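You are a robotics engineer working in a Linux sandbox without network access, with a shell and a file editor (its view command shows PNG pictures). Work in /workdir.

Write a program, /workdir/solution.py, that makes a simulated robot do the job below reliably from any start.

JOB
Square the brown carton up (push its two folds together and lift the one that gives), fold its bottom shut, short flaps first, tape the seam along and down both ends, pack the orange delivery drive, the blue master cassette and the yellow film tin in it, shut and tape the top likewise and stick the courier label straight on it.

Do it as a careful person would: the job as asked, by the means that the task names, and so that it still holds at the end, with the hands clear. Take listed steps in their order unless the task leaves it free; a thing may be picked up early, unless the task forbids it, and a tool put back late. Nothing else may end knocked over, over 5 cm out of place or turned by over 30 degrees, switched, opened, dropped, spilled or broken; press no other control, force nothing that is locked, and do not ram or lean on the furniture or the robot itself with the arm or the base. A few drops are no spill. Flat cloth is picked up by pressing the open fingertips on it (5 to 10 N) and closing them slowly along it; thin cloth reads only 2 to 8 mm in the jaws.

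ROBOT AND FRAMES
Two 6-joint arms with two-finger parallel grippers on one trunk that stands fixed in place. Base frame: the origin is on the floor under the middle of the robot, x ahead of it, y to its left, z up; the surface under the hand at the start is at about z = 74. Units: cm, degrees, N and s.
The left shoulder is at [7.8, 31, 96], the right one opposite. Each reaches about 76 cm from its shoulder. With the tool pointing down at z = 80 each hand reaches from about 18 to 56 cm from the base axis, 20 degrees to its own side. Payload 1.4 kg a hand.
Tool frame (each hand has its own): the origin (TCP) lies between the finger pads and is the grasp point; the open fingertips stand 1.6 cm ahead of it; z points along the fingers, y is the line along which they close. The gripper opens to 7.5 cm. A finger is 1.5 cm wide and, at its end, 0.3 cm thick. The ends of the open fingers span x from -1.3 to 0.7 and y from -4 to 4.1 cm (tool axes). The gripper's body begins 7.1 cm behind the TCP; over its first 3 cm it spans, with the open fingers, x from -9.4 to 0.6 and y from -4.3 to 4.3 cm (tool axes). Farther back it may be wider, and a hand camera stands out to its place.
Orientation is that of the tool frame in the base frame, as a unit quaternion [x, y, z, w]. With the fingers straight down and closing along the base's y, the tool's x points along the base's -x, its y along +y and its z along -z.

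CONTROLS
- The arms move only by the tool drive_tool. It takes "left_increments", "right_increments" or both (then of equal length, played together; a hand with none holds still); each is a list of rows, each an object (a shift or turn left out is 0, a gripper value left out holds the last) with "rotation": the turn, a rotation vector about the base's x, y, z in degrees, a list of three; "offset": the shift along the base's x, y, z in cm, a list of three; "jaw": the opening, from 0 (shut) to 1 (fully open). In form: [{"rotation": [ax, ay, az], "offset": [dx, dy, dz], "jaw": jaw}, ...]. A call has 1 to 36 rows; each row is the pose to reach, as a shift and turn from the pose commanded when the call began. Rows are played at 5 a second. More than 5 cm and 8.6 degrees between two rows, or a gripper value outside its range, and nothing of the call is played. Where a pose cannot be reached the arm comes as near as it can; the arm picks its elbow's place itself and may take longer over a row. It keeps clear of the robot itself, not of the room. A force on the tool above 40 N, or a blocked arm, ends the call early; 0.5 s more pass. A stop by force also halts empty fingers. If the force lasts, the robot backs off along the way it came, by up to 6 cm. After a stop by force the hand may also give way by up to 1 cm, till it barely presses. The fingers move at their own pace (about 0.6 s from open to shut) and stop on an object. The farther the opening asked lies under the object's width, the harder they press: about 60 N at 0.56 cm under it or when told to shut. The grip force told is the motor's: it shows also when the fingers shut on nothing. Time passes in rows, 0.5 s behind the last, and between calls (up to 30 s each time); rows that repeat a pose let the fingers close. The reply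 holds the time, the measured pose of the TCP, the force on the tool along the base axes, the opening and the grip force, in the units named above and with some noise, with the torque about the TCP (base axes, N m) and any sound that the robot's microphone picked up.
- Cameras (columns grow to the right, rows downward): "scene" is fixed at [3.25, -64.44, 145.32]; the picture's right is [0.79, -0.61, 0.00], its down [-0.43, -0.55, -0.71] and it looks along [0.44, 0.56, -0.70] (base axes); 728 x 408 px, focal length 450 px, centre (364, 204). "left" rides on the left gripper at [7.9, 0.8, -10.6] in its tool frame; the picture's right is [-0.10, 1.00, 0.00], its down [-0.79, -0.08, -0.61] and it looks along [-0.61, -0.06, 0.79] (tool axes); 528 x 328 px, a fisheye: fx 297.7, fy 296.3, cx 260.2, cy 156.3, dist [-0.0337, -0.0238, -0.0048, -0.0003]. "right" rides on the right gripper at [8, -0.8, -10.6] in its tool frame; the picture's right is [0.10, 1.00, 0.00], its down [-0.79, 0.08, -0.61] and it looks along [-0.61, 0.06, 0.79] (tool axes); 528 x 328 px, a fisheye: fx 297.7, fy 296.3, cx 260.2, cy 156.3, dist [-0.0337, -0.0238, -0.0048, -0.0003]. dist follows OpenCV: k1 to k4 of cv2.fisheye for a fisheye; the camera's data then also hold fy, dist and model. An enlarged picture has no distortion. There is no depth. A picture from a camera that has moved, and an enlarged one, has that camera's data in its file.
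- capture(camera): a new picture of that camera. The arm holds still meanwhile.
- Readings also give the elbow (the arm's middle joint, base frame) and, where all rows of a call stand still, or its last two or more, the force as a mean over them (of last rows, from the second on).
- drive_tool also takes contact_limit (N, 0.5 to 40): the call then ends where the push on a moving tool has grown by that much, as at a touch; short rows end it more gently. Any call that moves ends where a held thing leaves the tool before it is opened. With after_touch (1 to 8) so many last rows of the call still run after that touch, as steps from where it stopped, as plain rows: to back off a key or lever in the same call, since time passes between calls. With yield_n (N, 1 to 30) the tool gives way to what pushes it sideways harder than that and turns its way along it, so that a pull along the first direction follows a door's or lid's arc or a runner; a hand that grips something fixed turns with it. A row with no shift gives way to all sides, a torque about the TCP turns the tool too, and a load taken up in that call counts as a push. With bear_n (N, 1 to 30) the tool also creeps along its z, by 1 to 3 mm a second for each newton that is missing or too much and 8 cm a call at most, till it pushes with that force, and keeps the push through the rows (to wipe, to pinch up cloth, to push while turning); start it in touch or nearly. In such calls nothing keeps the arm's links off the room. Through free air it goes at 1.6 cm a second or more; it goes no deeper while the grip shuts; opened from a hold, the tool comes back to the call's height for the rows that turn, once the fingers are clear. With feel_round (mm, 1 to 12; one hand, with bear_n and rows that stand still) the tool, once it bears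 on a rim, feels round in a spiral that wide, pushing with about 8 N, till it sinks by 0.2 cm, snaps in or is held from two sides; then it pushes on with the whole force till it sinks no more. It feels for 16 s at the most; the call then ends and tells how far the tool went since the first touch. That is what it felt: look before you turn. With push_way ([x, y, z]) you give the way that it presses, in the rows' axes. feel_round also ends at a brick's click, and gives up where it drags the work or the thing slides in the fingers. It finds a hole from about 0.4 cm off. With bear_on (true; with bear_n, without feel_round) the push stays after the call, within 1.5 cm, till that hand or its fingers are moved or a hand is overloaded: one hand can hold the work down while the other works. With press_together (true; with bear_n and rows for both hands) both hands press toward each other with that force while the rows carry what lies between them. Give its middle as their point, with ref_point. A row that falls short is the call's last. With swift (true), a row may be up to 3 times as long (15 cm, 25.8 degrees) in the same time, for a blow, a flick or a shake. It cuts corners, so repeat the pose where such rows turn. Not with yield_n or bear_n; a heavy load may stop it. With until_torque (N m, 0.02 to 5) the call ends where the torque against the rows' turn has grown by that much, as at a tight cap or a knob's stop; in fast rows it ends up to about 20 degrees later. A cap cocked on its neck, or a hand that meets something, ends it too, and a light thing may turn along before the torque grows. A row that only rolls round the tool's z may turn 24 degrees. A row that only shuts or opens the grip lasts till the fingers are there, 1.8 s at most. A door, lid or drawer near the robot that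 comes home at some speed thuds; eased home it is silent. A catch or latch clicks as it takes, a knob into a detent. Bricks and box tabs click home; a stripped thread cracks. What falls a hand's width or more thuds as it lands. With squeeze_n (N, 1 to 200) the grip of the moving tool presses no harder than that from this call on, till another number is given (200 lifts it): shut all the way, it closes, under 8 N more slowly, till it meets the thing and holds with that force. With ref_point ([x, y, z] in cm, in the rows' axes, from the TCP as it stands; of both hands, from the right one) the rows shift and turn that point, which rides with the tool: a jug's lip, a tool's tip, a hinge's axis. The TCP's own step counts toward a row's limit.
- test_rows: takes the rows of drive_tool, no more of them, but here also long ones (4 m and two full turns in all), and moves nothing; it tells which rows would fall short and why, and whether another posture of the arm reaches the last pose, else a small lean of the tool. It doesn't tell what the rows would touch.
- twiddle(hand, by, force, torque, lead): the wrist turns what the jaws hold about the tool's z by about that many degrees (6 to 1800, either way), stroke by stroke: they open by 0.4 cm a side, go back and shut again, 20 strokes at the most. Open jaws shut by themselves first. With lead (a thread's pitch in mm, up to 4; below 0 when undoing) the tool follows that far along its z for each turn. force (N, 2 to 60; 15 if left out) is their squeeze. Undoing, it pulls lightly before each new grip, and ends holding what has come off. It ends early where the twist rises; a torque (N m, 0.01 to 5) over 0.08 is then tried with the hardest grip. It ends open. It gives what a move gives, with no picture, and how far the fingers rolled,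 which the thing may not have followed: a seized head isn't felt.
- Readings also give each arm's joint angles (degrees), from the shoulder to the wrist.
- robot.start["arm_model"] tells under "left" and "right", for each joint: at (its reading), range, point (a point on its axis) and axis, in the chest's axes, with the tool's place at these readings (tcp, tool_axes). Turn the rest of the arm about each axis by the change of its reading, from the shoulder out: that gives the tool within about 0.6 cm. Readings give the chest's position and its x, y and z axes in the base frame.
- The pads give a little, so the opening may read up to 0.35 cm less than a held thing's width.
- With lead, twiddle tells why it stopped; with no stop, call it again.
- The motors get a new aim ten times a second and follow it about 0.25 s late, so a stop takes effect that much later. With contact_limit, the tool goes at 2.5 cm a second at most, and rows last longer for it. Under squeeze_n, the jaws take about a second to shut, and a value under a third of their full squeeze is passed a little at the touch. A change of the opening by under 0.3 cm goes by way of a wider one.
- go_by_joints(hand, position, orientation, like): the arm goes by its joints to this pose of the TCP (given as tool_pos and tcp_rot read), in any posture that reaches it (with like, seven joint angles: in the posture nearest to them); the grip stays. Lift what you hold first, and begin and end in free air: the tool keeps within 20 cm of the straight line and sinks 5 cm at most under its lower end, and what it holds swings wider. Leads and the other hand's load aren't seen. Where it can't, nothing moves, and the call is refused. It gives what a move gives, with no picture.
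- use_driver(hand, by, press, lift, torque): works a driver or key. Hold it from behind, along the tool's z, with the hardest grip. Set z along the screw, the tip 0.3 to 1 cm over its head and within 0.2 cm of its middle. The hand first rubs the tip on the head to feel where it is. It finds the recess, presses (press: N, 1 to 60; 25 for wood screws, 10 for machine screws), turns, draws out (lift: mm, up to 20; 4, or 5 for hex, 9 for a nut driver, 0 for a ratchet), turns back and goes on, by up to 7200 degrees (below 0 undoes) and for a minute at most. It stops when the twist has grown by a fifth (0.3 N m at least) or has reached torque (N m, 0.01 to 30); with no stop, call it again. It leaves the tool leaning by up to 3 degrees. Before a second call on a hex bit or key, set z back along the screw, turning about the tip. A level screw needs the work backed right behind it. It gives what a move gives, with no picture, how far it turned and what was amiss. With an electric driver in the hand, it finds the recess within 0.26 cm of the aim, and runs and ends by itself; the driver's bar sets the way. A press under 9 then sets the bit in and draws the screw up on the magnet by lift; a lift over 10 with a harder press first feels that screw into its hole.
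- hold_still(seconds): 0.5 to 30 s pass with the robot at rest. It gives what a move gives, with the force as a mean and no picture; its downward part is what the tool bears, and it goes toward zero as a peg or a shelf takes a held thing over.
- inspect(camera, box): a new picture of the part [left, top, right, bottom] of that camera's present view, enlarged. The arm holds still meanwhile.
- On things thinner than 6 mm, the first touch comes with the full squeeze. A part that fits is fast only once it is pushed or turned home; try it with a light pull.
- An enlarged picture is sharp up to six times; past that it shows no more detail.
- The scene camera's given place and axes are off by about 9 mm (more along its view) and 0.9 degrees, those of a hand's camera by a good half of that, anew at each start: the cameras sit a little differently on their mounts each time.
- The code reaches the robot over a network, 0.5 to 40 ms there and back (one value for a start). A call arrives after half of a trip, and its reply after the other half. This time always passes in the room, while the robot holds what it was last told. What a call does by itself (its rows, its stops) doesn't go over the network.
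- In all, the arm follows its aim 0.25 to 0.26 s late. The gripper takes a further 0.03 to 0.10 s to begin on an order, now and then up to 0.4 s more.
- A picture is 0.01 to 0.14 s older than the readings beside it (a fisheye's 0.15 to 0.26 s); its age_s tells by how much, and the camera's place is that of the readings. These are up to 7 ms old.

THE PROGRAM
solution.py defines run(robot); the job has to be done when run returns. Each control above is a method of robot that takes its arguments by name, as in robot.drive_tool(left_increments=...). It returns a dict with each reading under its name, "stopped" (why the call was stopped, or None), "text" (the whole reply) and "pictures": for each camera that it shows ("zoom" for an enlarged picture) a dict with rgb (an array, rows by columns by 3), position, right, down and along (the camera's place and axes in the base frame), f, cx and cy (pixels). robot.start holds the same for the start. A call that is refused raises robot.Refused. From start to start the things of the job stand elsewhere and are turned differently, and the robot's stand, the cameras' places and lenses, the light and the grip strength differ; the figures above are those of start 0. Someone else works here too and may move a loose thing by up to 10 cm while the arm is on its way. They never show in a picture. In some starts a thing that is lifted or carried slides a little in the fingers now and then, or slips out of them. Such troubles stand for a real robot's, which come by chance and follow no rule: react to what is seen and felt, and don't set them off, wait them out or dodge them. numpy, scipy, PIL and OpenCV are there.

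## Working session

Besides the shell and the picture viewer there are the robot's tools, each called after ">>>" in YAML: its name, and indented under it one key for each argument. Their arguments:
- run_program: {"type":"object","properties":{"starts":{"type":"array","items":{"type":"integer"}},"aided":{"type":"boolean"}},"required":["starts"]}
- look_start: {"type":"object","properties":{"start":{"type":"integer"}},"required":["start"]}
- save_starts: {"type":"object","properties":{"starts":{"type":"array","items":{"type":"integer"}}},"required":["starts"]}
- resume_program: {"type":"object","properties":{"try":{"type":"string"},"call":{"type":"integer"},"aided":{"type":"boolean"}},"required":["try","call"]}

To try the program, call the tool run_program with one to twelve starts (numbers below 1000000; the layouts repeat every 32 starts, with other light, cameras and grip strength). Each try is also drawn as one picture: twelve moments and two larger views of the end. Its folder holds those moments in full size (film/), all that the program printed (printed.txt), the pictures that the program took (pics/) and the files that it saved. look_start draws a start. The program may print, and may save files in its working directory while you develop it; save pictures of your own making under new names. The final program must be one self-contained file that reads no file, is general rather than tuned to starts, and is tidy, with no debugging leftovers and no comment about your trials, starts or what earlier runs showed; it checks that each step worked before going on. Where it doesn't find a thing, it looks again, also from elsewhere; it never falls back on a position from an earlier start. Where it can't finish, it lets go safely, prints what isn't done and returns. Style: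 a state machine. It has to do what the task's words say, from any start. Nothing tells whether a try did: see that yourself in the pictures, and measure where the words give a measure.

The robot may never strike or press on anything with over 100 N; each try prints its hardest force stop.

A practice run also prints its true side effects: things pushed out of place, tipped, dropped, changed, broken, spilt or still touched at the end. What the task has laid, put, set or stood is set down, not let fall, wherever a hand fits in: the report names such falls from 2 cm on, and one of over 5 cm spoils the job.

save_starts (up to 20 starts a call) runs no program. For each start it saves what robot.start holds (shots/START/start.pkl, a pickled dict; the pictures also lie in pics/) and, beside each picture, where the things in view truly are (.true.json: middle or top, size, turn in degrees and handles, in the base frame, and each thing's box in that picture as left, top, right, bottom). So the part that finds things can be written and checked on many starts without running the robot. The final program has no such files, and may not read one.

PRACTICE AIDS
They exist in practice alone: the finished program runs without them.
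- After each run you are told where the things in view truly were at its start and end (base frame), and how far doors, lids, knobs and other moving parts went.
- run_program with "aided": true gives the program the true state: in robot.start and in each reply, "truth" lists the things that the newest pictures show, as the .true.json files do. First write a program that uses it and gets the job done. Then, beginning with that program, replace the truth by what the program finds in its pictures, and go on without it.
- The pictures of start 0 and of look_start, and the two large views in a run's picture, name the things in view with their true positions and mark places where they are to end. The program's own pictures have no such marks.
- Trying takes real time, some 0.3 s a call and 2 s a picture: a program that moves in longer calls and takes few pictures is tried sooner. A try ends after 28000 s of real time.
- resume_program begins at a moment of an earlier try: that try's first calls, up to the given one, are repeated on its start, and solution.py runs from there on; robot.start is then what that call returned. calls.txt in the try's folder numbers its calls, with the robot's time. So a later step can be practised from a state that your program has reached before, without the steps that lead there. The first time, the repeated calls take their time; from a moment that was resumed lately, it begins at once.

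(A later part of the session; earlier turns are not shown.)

```bash
cd /workdir && ls && wc -l src/* tools/*.py exp/*.py
```

```text
exp
pics
runs
shots
solution.py
src
start0
tmp
tools
   262 src/a_core.py
   214 src/b_camera.py
   114 src/z_dev.py
    14 tools/build.py
    78 tools/lib.py
    19 tools/mont.py
    21 tools/plan.py
   136 tools/replica.py
    20 tools/rrun.py
    14 exp/e1.py
    25 exp/e10.py
    13 exp/e11.py
    15 exp/e12.py
    22 exp/e13.py
    28 exp/e14.py
    30 exp/e15.py
    20 exp/e16.py
    50 exp/e17.py
    34 exp/e18.py
    38 exp/e19.py
    18 exp/e2.py
    35 exp/e20.py
    35 exp/e21.py
    16 exp/e22.py
    14 exp/e23.py
    41 exp/e24.py
    21 exp/e25.py
    17 exp/e26.py
    16 exp/e27.py
    33 exp/e28.py
    24 exp/e3.py
    40 exp/e4.py
    24 exp/e5.py
    22 exp/e6.py
    16 exp/e7.py
    33 exp/e8.py
    22 exp/e9.py
    23 exp/gun.py
  1617 total
```

```bash
cd /workdir && cat src/a_core.py
```

```text
import math

import cv2
import numpy as np
from scipy.optimize import least_squares
from scipy.spatial.transform import Rotation

X, Y, Z = np.eye(3)
HANDS = ("left", "right")
DOWN = np.diag([-1.0, 1.0, -1.0])


def vec(*values):
    return np.array(values, float)


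def unit(v):
    v = np.asarray(v, float)
    return v / np.linalg.norm(v)


def turn(axis, degrees):
    """Rotation matrix about an axis."""
    return cv2.Rodrigues(unit(axis) * math.radians(degrees))[0]


def from_rotvec(degrees):
    return cv2.Rodrigues(np.radians(np.asarray(degrees, float)))[0]


def to_rotvec(matrix):
    return Rotation.from_matrix(matrix).as_rotvec(degrees=True)


def wrap(degrees, period=360.0):
    return (degrees + period / 2) % period - period / 2


def heading(v):
    return math.degrees(math.atan2(v[1], v[0]))


class Pose:
    """A rigid frame: origin p and axes R (as columns)."""

    def __init__(self, p=(0, 0, 0), R=np.eye(3)):
        self.p = np.array(p, float)
        self.R = np.array(R, float)

    def __matmul__(self, other):
        if isinstance(other, Pose):
            return Pose(self.p + self.R @ other.p, self.R @ other.R)
        return np.asarray(other, float) @ self.R.T + self.p

    def inv(self):
        return Pose(-self.R.T @ self.p, self.R.T)

    def shifted(self, offset):
        return Pose(self.p + offset, self.R)

    def turned(self, R, about):
        return Pose(about + R @ (self.p - about), R @ self.R)

    def toward(self, other, share):
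        spin = from_rotvec(share * to_rotvec(other.R @ self.R.T))
        return Pose(self.p + share * (other.p - self.p), spin @ self.R)

    def gap(self, other):
        """Distance and angle to another pose."""
        return np.linalg.norm(other.p - self.p), np.linalg.norm(to_rotvec(other.R @ self.R.T))


def placing(local, at, R):
    """The pose with axes R whose point `local` lies at `at`."""
    return Pose(np.asarray(at, float) - R @ np.asarray(local, float), R)


class ArmModel:
    """Kinematics of one arm in the base frame."""

    USED = [0, 1, 3, 4, 5, 6]
    STIFFNESS = np.radians([8000.0, 8000.0, 8000.0, 1000.0, 1000.0, 1000.0])  # N cm per degree
    SHOULDER, UPPER, FORE, CUFF, WRIST = (2.0, 0.0, 4.09), 26.4, (24.5, 6.0), 7.4, (-4.39, 0.0, -16.62)

    def __init__(self, model, chest):
        self.at = np.array(model["at"], float)[self.USED]
        self.low, self.high = np.array(model["range"], float)[self.USED].T
        self.high[3] -= 6.0  # the wrist meets the forearm before its stop
        self.points = chest @ np.array(model["point"], float)[self.USED]
        self.axes = np.array([chest.R @ unit(model["axis"][k]) for k in self.USED])
        axes = Rotation.from_matrix(np.array(model["tool_axes"]).T).as_matrix()
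        self.tool = chest @ Pose(model["tcp"], axes)

    def chain(self, joints):
        """Tool pose, and each joint's point and axis."""
        R, p = np.eye(3), np.zeros(3)
        points, axes = np.empty((6, 3)), np.empty((6, 3))
        for k, angle in enumerate(np.radians(joints - self.at)):
            points[k], axes[k] = R @ self.points[k] + p, R @ self.axes[k]
            R = R @ cv2.Rodrigues(self.axes[k] * angle)[0]
            p = points[k] - R @ self.points[k]
        return Pose(p, R) @ self.tool, points, axes

    def posture(self, goal):
        """Joint angles for a pose in closed form, whatever the joints' ranges."""
        wrist, base = goal @ self.WRIST, self.points[0]
        swing = heading(wrist - base)
        plane = turn(Z, swing)
        x, _, z = (plane.T @ goal.R).T
        pitch = heading((z[0], -z[2]))
        level = turn(Y, pitch) @ -Z
        roll = heading((level @ x, np.cross(level, x) @ z))
        out, _, up = plane.T @ (wrist - base) - self.SHOULDER - self.CUFF * turn(Y, pitch) @ X
        upper, fore = self.UPPER, math.hypot(*self.FORE)
        bend = math.acos(np.clip((out ** 2 + up ** 2 - upper ** 2 - fore ** 2) / (2 * upper * fore), -1, 0.995))
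        lift = heading((up, out)) - heading((upper + fore * math.cos(bend), fore * math.sin(bend)))
        elbow = math.degrees(bend) + heading(self.FORE)
        side, lean = np.sign(self.axes[0, 2]), math.degrees(math.asin(np.clip(z[1], -1, 1)))
        return vec(side * swing, lift, elbow, pitch - lift - elbow + 90, 90 - side * lean, side * roll)

    def solve(self, goal, margin=3.0):
        """Joint angles for a pose, place before turn, and the degrees (1 mm as one) that they miss it by."""
        low, high = self.low + margin, self.high - margin
        joints = np.clip(self.posture(goal), low, high)
        for _ in range(30):
            pose, points, axes = self.chain(joints)
            spin = cv2.Rodrigues(goal.R @ pose.R.T)[0].ravel()
            error = np.concatenate([goal.p - pose.p, 3.0 * spin])
            J = np.vstack([np.cross(axes, pose.p - points).T, 3.0 * axes.T])
            push = J.T @ error
            for _ in range(2):
                step = np.degrees(np.linalg.solve(J.T @ J + (0.05 + error @ error) * np.eye(6), push))
                held = ((joints <= low) & (step < 0)) | ((joints >= high) & (step > 0))
                if not held.any():
                    break
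                J[:, held], push[held] = 0.0, 0.0
            if np.abs(step).max() < 0.02:
                break
            joints = np.clip(joints + step * min(1.0, 25.0 / np.abs(step).max()), low, high)
        return joints, 10 * np.linalg.norm(error[:3]) + math.degrees(np.linalg.norm(spin))

    def room(self, joints):
        """Degrees left to the nearest joint limit."""
        return min((joints - self.low).min(), (self.high - joints).min())


class Arms:
    """Both arms: keeps the last readings and the poses last commanded, and plays paths."""

    def __init__(self, robot):
        self.robot = robot
        self.reading = robot.start
        chest = Pose(robot.start["chest position"], np.array(robot.start["chest axes"]).T)
        self.model = {h: ArmModel(robot.start["arm_model"][h], chest) for h in HANDS}
        self.aim = {h: self.pose(h) for h in HANDS}
        self.load = {h: (0.0, np.zeros(3)) for h in HANDS}  # weight carried, and where in the tool

    def pose(self, hand):
        axes = Rotation.from_quat(self.reading[hand + "_tcp_rot"]).as_matrix()
        return Pose(self.reading[hand + "_tool_pos"], axes)

    def joints(self, hand):
        return np.array(self.reading[hand + "_joint angles"], float)[ArmModel.USED]

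    def force(self, hand):
        return np.array(self.reading.get(hand + "_mean force", self.reading[hand + "_force"]), float)

    def width(self, hand):
        return self.reading[hand + "_width"]

    def pushing(self, hand, pose, force, point=(0, 0, 0)):
        """The aim at which the soft arm rests at `pose` while its tool point exerts `force`."""
        model = self.model[hand]
        joints, _ = model.solve(pose, 4.0)
        rest, points, axes = model.chain(joints)
        weight, centre = self.load[hand]
        torques = np.cross(axes, rest @ point - points) @ np.asarray(force, float)
        torques += np.cross(axes, rest @ centre - points) @ (weight * Z)
        return model.chain(joints + torques / model.STIFFNESS)[0]

    def felt(self, hand, point=(0, 0, 0)):
        """The force on a tool point, from how far the joints have given way."""
        model, joints = self.model[hand], self.joints(hand)
        pose, points, axes = model.chain(joints)
        given = joints - model.solve(self.aim[hand] @ self.pose(hand).inv() @ pose, 0.0)[0]
        weight, centre = self.load[hand]
        given += np.cross(axes, pose @ centre - points) @ (weight * Z) / model.STIFFNESS
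        levers = np.cross(axes, pose @ point - points) / model.STIFFNESS[:, None]
        return np.linalg.lstsq(levers, given, rcond=None)[0]

    def within_reach(self, hand, pose):
        """The pose, leaned as far as the joint limits demand."""
        joints, miss = self.model[hand].solve(pose)
        return pose if miss < 0.3 else self.model[hand].chain(joints)[0]

    def playable(self, rows):
        """The rows brought within reach, and split where a step would be too long."""
        steps = {hand: [self.aim[hand]] for hand in rows}
        for poses in zip(*rows.values()):
            ends = {hand: (steps[hand][-1], self.within_reach(hand, pose)) for hand, pose in zip(rows, poses)}
            parts = max(1, math.ceil(np.max([np.divide(a.gap(b), (4.9, 8.4)) for a, b in ends.values()])))
            for hand, (a, b) in ends.items():
                steps[hand] += [a.toward(b, (k + 1) / parts) for k in range(parts)]
        return {hand: poses[1:] for hand, poses in steps.items()}

    def play(self, rows, jaws=None, **options):
        """Play rows of poses, {hand: [Pose]}; returns why the arms stopped early, or None."""
        jaws = jaws or {}
        rows = self.playable(rows)
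        count = len(next(iter(rows.values())))
        size = math.ceil(count / math.ceil(count / 36))
        for first in range(0, count, size):
            call = {}
            for hand, poses in rows.items():
                begin = self.aim[hand]
                call[hand + "_increments"] = [
                    {"offset": (pose.p - begin.p).tolist(),
                     "rotation": to_rotvec(pose.R @ begin.R.T).tolist(),
                     **({"jaw": float(jaws[hand])} if hand in jaws else {})}
                    for pose in poses[first:first + size]]
            self.reading = self.robot.drive_tool(**call, **options)
            stopped = self.reading["stopped"] or ("out of reach" if "out of reach" in self.reading["text"] else None)
            for hand, poses in rows.items():
                self.aim[hand] = self.pose(hand) if stopped else poses[first:first + size][-1]
            if stopped:
                return stopped
        return None

    def move(self, left=None, right=None, speed=15.0, spin=38.0, jaws=None, dwell=0, **options):
        """Go straight through waypoints (a pose or a list for each hand) at cm/s and degrees/s."""
        paths = {hand: [self.aim[hand]] + (path if isinstance(path, list) else [path])
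                 for hand, path in zip(HANDS, (left, right)) if path is not None}
        legs = max(len(path) for path in paths.values())
        paths = {hand: path + path[-1:] * (legs - len(path)) for hand, path in paths.items()}
        clock = [0.0]
        for k in range(1, legs):
            gaps = np.array([path[k - 1].gap(path[k]) for path in paths.values()])
            clock.append(clock[-1] + max((gaps / (speed, spin)).max(), 1e-3))
        count = math.ceil(5 * clock[-1])
        places = np.interp(np.arange(1, count + 1) / count * clock[-1], clock, np.arange(legs))
        rows = {hand: [] for hand in paths}
        for place in list(places) + [legs - 1] * dwell:
            k = min(int(place), legs - 2)
            for hand, path in paths.items():
                rows[hand].append(path[k].toward(path[k + 1], place - k))
        return self.play(rows, jaws, **options)

    def swing(self, hand, *goals):
        """Waypoints from the present aim through the goals, with the joints turning evenly."""
        model, path = self.model[hand], [self.aim[hand]]
        for goal in goals:
            begin = path[-1]
            first, last = model.solve(begin)[0], model.solve(goal)[0]
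            for share in np.arange(1, 8) / 8:
                pose = model.chain(first + share * (last - first))[0]
                path.append(Pose(begin.p + share * (goal.p - begin.p), pose.R))
            path.append(goal)
        return path[1:]

    def grip(self, rows=1, options=None, **jaws):
        """Set the jaws (0 shut to 1 open) with the arms at rest."""
        return self.play({hand: [self.aim[hand]] * rows for hand in jaws}, jaws, **(options or {}))
```

```bash
cd /workdir && cat src/b_camera.py src/z_dev.py
```

```text
def ramp(values, low, high):
    """0 at `low`, rising evenly to 1 at `high`."""
    return np.clip((values - low) / (high - low), 0.0, 1.0)


# Hue is the direction of (log R/G, log G/B) in degrees and strength is its length: (hue from, hue to, least strength).
COLOURS = {"card": (33, 69, 0.27), "red": (-10, 27, 0.45), "orange": (38, 66, 0.55), "yellow": (75, 100, 0.4),
           "blue": (-150, -95, 0.17), "gun": (-10, 70, 0.5)}


class View:
    """A picture with its camera. `doubt` is how far the camera may be off, in cm and degrees."""

    def __init__(self, rgb, pose, focal, centre, doubt, dist=None, seen=None, grey=None):
        self.rgb, self.pose, self.focal, self.centre, self.doubt, self.dist = rgb, pose, focal, centre, doubt, dist
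        self.seen = np.ones(rgb.shape[:2], np.uint8) if seen is None else seen
        self.smooth = cv2.GaussianBlur(rgb.astype(np.float32), (0, 0), 0.9)
        chroma = -np.diff(np.log(self.smooth + 4), axis=-1)
        if grey is None:
            pale = chroma[(np.abs(chroma).max(-1) < 0.25) & (self.smooth.min(-1) > 70) & (self.smooth.max(-1) < 250)]
            grey = np.median(pale[np.argsort(pale.sum(1))[:len(pale) * 2 // 3]], 0) if len(pale) > 99 else np.zeros(2)
        self.grey = grey
        red, green = np.moveaxis(chroma - grey, -1, 0).astype(np.float32)
        self.hue, self.strength = np.degrees(np.arctan2(green, red)), np.hypot(red, green)

    @classmethod
    def of(cls, picture, doubt):
        axes = np.array([picture["right"], picture["down"], picture["along"]], float).T
        return cls(np.ascontiguousarray(picture["rgb"]),
                   Pose(picture["position"], Rotation.from_matrix(axes).as_matrix()),
                   vec(picture["f"], picture.get("fy", picture["f"])), vec(picture["cx"], picture["cy"]) - 0.5, doubt,
                   np.array(picture["dist"], float) if picture.get("model") == "fisheye" else None)

    def _bent(self, angle):
        return angle * np.polyval([*self.dist[::-1], 1.0], angle ** 2)

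    def project(self, points, pose=None):
        """Pixels of base-frame points."""
        local = (pose or self.pose).inv() @ points
        if self.dist is None:
            return local[..., :2] / np.maximum(local[..., 2:], 1.0) * self.focal + self.centre
        radius = np.maximum(np.linalg.norm(local[..., :2], axis=-1, keepdims=True), 1e-9)
        angle = np.minimum(np.arctan2(radius, local[..., 2:]), 1.35)
        return local[..., :2] / radius * self._bent(angle) * self.focal + self.centre

    def rays(self, pixels):
        flat = (np.asarray(pixels, float) - self.centre) / self.focal
        if self.dist is not None:
            radius = np.maximum(np.linalg.norm(flat, axis=-1, keepdims=True), 1e-9)
            angles = np.linspace(0, 1.35, 300)
            flat = flat / radius * np.tan(np.interp(radius, self._bent(angles), angles))
        return np.concatenate([flat, np.ones_like(flat[..., :1])], -1) @ self.pose.R.T

    def on_level(self, pixels, height):
        """Where the pixels' rays meet a level plane."""
        rays = self.rays(pixels)
        return self.pose.p + rays * (height - self.pose.p[2]) / np.minimum(rays[..., 2:], -1e-3)

    def sample(self, points, image=None):
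        """An image's values at a grid of base-frame points; 0 outside it."""
        pixels = self.project(points).astype(np.float32)
        return cv2.remap(self.rgb if image is None else image, pixels, None, cv2.INTER_LINEAR)

    def facing(self, point, radius, half=200):
        """The picture as a straight lens aimed at `point` would show it, `radius` cm to all sides."""
        along = unit(point - self.pose.p)
        right = unit(np.cross(self.pose.R[:, 1], along))
        axes = np.array([right, np.cross(along, right), along]).T
        steps = np.arange(-half, half + 1) * radius / half
        grid = point + np.stack(np.meshgrid(steps, steps), -1) @ axes[:, :2].T
        focal = np.linalg.norm(point - self.pose.p) * half / radius
        seen = cv2.erode(self.sample(grid, self.seen), np.ones((5, 5), np.uint8))
        return View(self.sample(grid), Pose(self.pose.p, axes), vec(focal, focal), vec(half, half), self.doubt,
                    seen=seen, grey=self.grey)

    def colour(self, name):
        """For each pixel, from -1 (not that colour) to 1 (that colour); 0 where it is hidden."""
        low, high, least = COLOURS[name]
        share = np.minimum(ramp(self.hue, low - 4, low + 4), ramp(self.hue, high + 4, high - 4))
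        return (2 * np.minimum(share, ramp(self.strength, 0.7 * least, 1.3 * least)) - 1) * self.seen


def block(centre, *halves):
    """Corners of a slanted block, from its centre and three half edges."""
    return centre + CORNERS @ np.array(halves, float)


def drum(centre, radius, half_height):
    """Corners of an upright cylinder."""
    angles = np.radians(np.arange(0, 360, 15))
    ring = centre + radius * np.stack([np.cos(angles), np.sin(angles), 0 * angles], -1)
    return np.vstack([ring - half_height * Z, ring + half_height * Z])


CORNERS = np.array([(x, y, z) for x in (-1, 1) for y in (-1, 1) for z in (-1, 1)], float)


def silhouette(view, parts, pose=None):
    """The mask that convex parts cover, and the edges of their outlines as pairs of corner numbers."""
    mask, edges, first = np.zeros(view.seen.shape, np.uint8), [], 0
    for part in parts:
        pixels = view.project(part, pose).astype(np.float32)
        hull = cv2.convexHull(pixels, returnPoints=False).ravel()
        cv2.fillConvexPoly(mask, np.round(pixels[hull] * 16).astype(np.int32), 1, shift=4)
        edges.append(first + np.stack([hull, np.roll(hull, -1)], 1))
        first += len(part)
    return mask, np.vstack(edges)


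class Sighting:
    """One view's part in a fit: the camera's correction, and where the thing's outline shows in the picture."""

    SPACING, WINDOW = 5.0, 4

    def __init__(self, view, colour):
        self.view, self.colour = view, colour
        self.shift = np.zeros(6)
        self.spread = np.repeat(view.doubt, 3)

    def camera(self, shift):
        return Pose(self.view.pose.p + shift[:3], from_rotvec(shift[3:]) @ self.view.pose.R)

    def trace(self, parts, reach):
        """Look across the expected outline, `reach` pixels each way, for where the colour ends."""
        view, pose = self.view, self.camera(self.shift)
        mask, edges = silhouette(view, parts, pose)
        corners = view.project(np.vstack(parts), pose)
        along = corners[edges[:, 1]] - corners[edges[:, 0]]
        lengths = np.linalg.norm(along, axis=1) + 1e-6
        places = np.interp(np.arange(1, lengths.sum(), self.SPACING), np.r_[0, lengths.cumsum()], np.arange(len(edges) + 1))
        edge, share = places.astype(int), places[:, None] % 1
        pixels = corners[edges[edge, 0]] + share * along[edge]
        normals = along[edge, ::-1] * (1, -1) / lengths[edge, None]
        steps = np.arange(-reach - self.WINDOW - 1, reach + self.WINDOW + 2)
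        grid = (pixels[:, None] + steps[:, None] * normals[:, None]).astype(np.float32)
        covered, seen, colour, rgb = (cv2.remap(image, grid, None, cv2.INTER_LINEAR)
                                      for image in (mask, view.seen, self.colour, view.smooth))
        kernel = -np.sign(np.arange(-self.WINDOW, self.WINDOW + 1.0))[None] / (2 * self.WINDOW)
        seen = cv2.erode(seen, np.ones(kernel.shape, np.uint8))
        fall = np.maximum(cv2.filter2D(colour, -1, kernel), 0) * seen * (np.abs(steps) <= reach)
        slope = np.linalg.norm(np.gradient(rgb, axis=1), axis=-1)
        score = fall * slope * np.exp(-0.5 * (steps / reach) ** 2)
        peak = slope ** 3 * (np.abs(steps - steps[score.argmax(1), None]) <= 2) + 1e-9
        misses = peak @ steps / peak.sum(1)
        outer = (covered[:, (steps >= 2) & (steps <= 5)].max(1) == 0) & (seen[:, len(steps) // 2] > 0)
        self.ends, self.share, self.normals = edges[edge][outer], share[outer], normals[outer]
        self.targets = ((pixels * normals).sum(1) + misses)[outer]
        self.weights = ramp(fall[np.arange(len(fall)), score.argmax(1)], 0.15, 0.5)[outer]

    def misses(self, corners, shift):
        points = corners[self.ends[:, 0]] * (1 - self.share) + corners[self.ends[:, 1]] * self.share
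        return (self.view.project(points, self.camera(shift)) * self.normals).sum(1) - self.targets


def refine(sightings, shape, values, guess, spread, reaches=(14, 10, 7, 5, 4, 3)):
    """Fit a shape's values and the cameras' corrections to the outlines; returns them with the share that agrees."""
    values, size = np.array(values, float), len(values)
    spreads = np.concatenate([spread] + [sighting.spread for sighting in sightings])
    for reach in reaches:
        for sighting in sightings:
            sighting.trace(shape(values), reach)
        for _ in range(2):
            corners = [np.vstack(shape(values + step)) for step in 0.01 * np.eye(size + 1, size)]
            normal = np.diag(spreads ** -2.0)
            pull = np.concatenate([values - guess] + [sighting.shift for sighting in sightings]) / spreads ** 2
            for k, sighting in enumerate(sightings):
                misses = sighting.misses(corners[-1], sighting.shift)
                J = np.zeros((len(spreads), len(misses)))
                J[:size] = [sighting.misses(moved, sighting.shift) - misses for moved in corners[:-1]]
                J[size + 6 * k:][:6] = [sighting.misses(corners[-1], sighting.shift + step) - misses
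                                        for step in 0.01 * np.eye(6)]
                J /= 0.01
                weights = sighting.weights / (1 + (3 * misses / reach) ** 2) ** 2 / (1.5 + 0.3 * reach) ** 2
                normal += J * weights @ J.T
                pull += J * weights @ misses
            step = np.linalg.solve(normal, -pull)
            values += step[:size]
            for k, sighting in enumerate(sightings):
                sighting.shift = sighting.shift + step[size + 6 * k:][:6]
    corners = np.vstack(shape(values))
    agrees = np.concatenate([(np.abs(s.misses(corners, s.shift)) < 2.0) * s.weights for s in sightings])
    return values, agrees.sum() / max(len(agrees), 30)


class Carton:
    """The carton's frame (origin in its middle, x along the long walls, z along the tube) and how it is folded.

    `corner` is the angle between neighbouring walls. `upper` and `lower` hold the angles of the flaps at the +z and
    -z ends, in the order +x, -x (short) and +y, -y (long), from 0 (open) to 90 (shut).
    """

    LENGTH, WIDTH, CARD, FLAP, SHORT_HINGE, LONG_HINGE = 20.0, 13.0, 0.35, 6.65, 4.45, 4.8

    def __init__(self, frame, corner=90.0, upper=(0, 0, 0, 0), lower=(0, 0, 0, 0)):
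        self.frame, self.corner, self.upper, self.lower = frame, corner, upper, lower

    def walls(self):
        """For each wall in the carton's frame: its middle, half its length, its outward normal, its hinge's height."""
        across = vec(-math.cos(math.radians(self.corner)), math.sin(math.radians(self.corner)), 0)
        short, long = across * self.WIDTH / 2, X * self.LENGTH / 2
        kinds = ((long, short, np.cross(across, Z), self.SHORT_HINGE), (short, long, Y, self.LONG_HINGE))
        return [(side * (middle + out * self.CARD / 2), half, side * out, hinge)
                for middle, half, out, hinge in kinds for side in (1, -1)]

    def parts(self):
        plates = []
        for k, (middle, half, out, hinge) in enumerate(self.walls()):
            plates.append(block(middle, half, out * self.CARD / 2, Z * hinge))
            for end, angles in ((Z, self.upper), (-Z, self.lower)):
                c, s = math.cos(math.radians(angles[k])), math.sin(math.radians(angles[k]))
                leaf = (c * end - s * out) * self.FLAP / 2
                plates.append(block(middle + end * hinge + leaf, half - 0.3 * unit(half), leaf,
                                    (c * out + s * end) * self.CARD / 2))
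        return list(self.frame @ np.array(plates))

# ---------------- development only ----------------
import pickle, os, time, glob
np.set_printoptions(precision=2, suppress=True, linewidth=200)
_LOG = None
def log(*a):
    global _LOG
    if _LOG is None: _LOG = open('log.txt', 'a')
    print(*a, file=_LOG, flush=True)

class Spy:
    """Wraps robot: numbers calls, keeps truth, saves everything."""
    def __init__(self, robot, resume=None):
        self._r = robot; self.Refused = robot.Refused; self.start = dict(robot.start); self.n = 0
        self.T = {}; self.rec = []; self.saved = None
        if resume:
            d = glob.glob('/workdir/runs/%03d_*' % resume[0])[0]; self.n = resume[1]
            self.rec = [r for r in pickle.load(open(d + '/rec.pkl', 'rb')) if r['n'] <= self.n]
            if 'arm_model' not in self.start: self.start['arm_model'] = self.rec[0]['reply']['arm_model']
            for r in self.rec:
                self._truth(r['reply'])
            for r in self.rec[::-1]:
                if 'left_tool_pos' in r['reply']:
                    for k, v in r['reply'].items(): self.start.setdefault(k, v)
                    break
            self.saved = self.rec[-1].get('state')
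        else:
            self.rec.append(dict(n=0, name='start', args={}, reply=self._strip(self.start)))
        self._truth(self.start)
    def _strip(self, r):
        r = dict(r); r['pictures'] = {c: {k: v for k, v in p.items() if k != 'rgb'} for c, p in r.get('pictures', {}).items()}
        return r
    def _truth(self, r):
        self.fresh = set()
        for t in r.get('truth', []) or []:
            n = t['name'].replace('brown carton ', '').replace('brown ', ''); self.T[n] = t; self.fresh.add(n)
    def __getattr__(self, name):
        f = getattr(self._r, name)
        def call(**k):
            try: r = f(**k)
            except self.Refused as e:
                self.n += 1; log('REFUSED', name, e); raise
            self.n += 1; self._truth(r)
            self.rec.append(dict(n=self.n, name=name, args=k, reply=self._strip(r)))
            for c, p in r.get('pictures', {}).items():
                os.makedirs('my', exist_ok=True); cv2.imwrite('my/%03d_%s.png' % (self.n, k.get('camera', c)), p['rgb'][:, :, ::-1])
            if r.get('stopped'): log('  #%d stopped: %s' % (self.n, r['stopped']))
            for line in r['text'].split('\n'):
                if not line.startswith(('t:', 'left_', 'right_', 'chest', 'taken', 'stops so far')) and 'joints allow' not in line and 'times; it' not in line and line != r.get('stopped'): log('  #%d' % self.n, line[:200])
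            return r
        return call
    def mark(self, state):
        self.rec[-1]['state'] = state
    def save(self):
        pickle.dump(self.rec, open('rec.pkl', 'wb'))
    def carton(self):
        T = self.T
        def a(n): return ('%d' % T[n]['now'] + ('' if n in self.fresh else '?')) if n in T else '-'
        if 'left wall' not in T: return ''
        try: B, th = true_box(T, self.fresh)
        except Exception: return 'box?'
        return ('box %s y%.0f r%.0f p%.0f th%.0f bot %s top %s' % (','.join('%.1f' % x for x in B.p), heading(B.R[:, 0]) - 90, math.degrees(math.asin(B.R[2, 0])), math.degrees(math.atan2(B.R[2, 1], B.R[2, 2])), th,
            '/'.join(a(w + ' bottom flap') for w in ('left', 'right', 'front', 'back')), '/'.join(a(w + ' top flap') for w in ('left', 'right', 'front', 'back')))).replace('/0?', '/0').replace(' 0?', ' 0').replace(' bot 0/0/0/0', '').replace(' top 0/0/0/0', '')

POINT={h:vec(-0.3,0,1.6) for h in HANDS}
def show(A, tag='', hands=HANDS, box=True):
    s = A.robot
    s.mark({'aim': {h: (A.aim[h].p, A.aim[h].R) for h in HANDS}})
    t = '#%d t%.0f %s ' % (s.n, A.reading['t'], tag)
    for h in hands:
        P = A.pose(h); t += '%s %s r%.0f F%s w%.1f| ' % (h[0].upper(), ','.join('%.1f' % x for x in P @ POINT[h]), P.gap(A.aim[h])[1], ','.join('%d' % round(x) for x in A.felt(h, POINT[h])), A.width(h))
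    log(t, s.carton() if box else '')

def begin(robot, resume=None):
    s = Spy(robot, resume); A = Arms(s)
    if s.saved: A.aim = {h: Pose(*s.saved['aim'][h]) for h in HANDS}
    elif resume: log('no saved aim')
    return s, A

def proj(p,P):
    d=P-p['position']; z=d@p['along']; return p['cx']+p['f']*(d@p['right'])/z, p['cy']+p['f']*(d@p['down'])/z
def snap(s,c,cm=22):
    sc=s.rec[0]['reply']['pictures']['scene']; c=np.array(c,float)
    w=min(203,cm*sc['f']/((c-sc['position'])@sc['along']))
    u,v=proj(sc,c); u=min(max(u,w*1.78),728-w*1.78); v=min(max(v,w),408-w)
    return s.inspect(camera='scene',box=[int(u-w*1.78),int(v-w),int(u+w*1.78),int(v+w)])

def true_box(T, names=None):
    """Carton frame from truth: x to left wall, y front->back, z to top; origin at centre. Returns pose, shear angle."""
    names = names if names is not None else T
    th = next((T[w]['now'] if w != 'back wall' else 180 - T[w]['now'] for w in ('left wall', 'right wall', 'back wall') if w in names), T['left wall']['now'])
    d = vec(-math.cos(math.radians(th)), math.sin(math.radians(th)), 0); n = vec(d[1], -d[0], 0)
    mid = {'front': -6.5 * d - .175 * Y, 'back': 6.5 * d + .175 * Y, 'left': 10 * X + .175 * n, 'right': -10 * X - .175 * n}
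    a, b = [], []
    for k, m in mid.items():
        w = 'carton' if k == 'front' else k + ' wall'
        if w in names: a.append(m); b.append(T[w]['centre'])
        for e, sg in (('top', 1), ('bottom', -1)):
            f = '%s %s flap' % (k, e)
            if f in names: a.append(m + sg * (4.8 if k in ('front', 'back') else 4.45) * Z); b.append(T[f]['pivot'])
    a, b = np.array(a), np.array(b)
    R = Rotation.align_vectors(b - b.mean(0), a - a.mean(0))[0].as_matrix()
    return Pose(b.mean(0) - R @ a.mean(0), R), th

TIP=vec(-0.3,0,1.6)
SIDE={'left':1,'right':-1}
def HP(A,h,p,b=0,phi=0,roll=0,yaw=0,f=(0,0,0),pt=TIP):
    sg=SIDE[h]; POINT[h]=pt
    return A.pushing(h,placing(pt,p,turn(Z,yaw)@turn(Y,-phi)@turn(X,-sg*b)@turn(Z,-sg*roll)@DOWN),f,pt)
def rep(A,t,hands=HANDS):
    s=A.robot; s.mark({'aim': {h: (A.aim[h].p, A.aim[h].R) for h in HANDS}})
    try: B,th=true_box(s.T,s.fresh)
    except Exception: B=Pose()
    log('#%d %s'%(s.n,t),' '.join('%s[%s] F%s|'%(h[0].upper(),','.join('%.1f'%x for x in B.inv()@(A.pose(h)@POINT[h])),','.join('%d'%round(x) for x in A.felt(h,POINT[h]))) for h in hands),s.carton())
```

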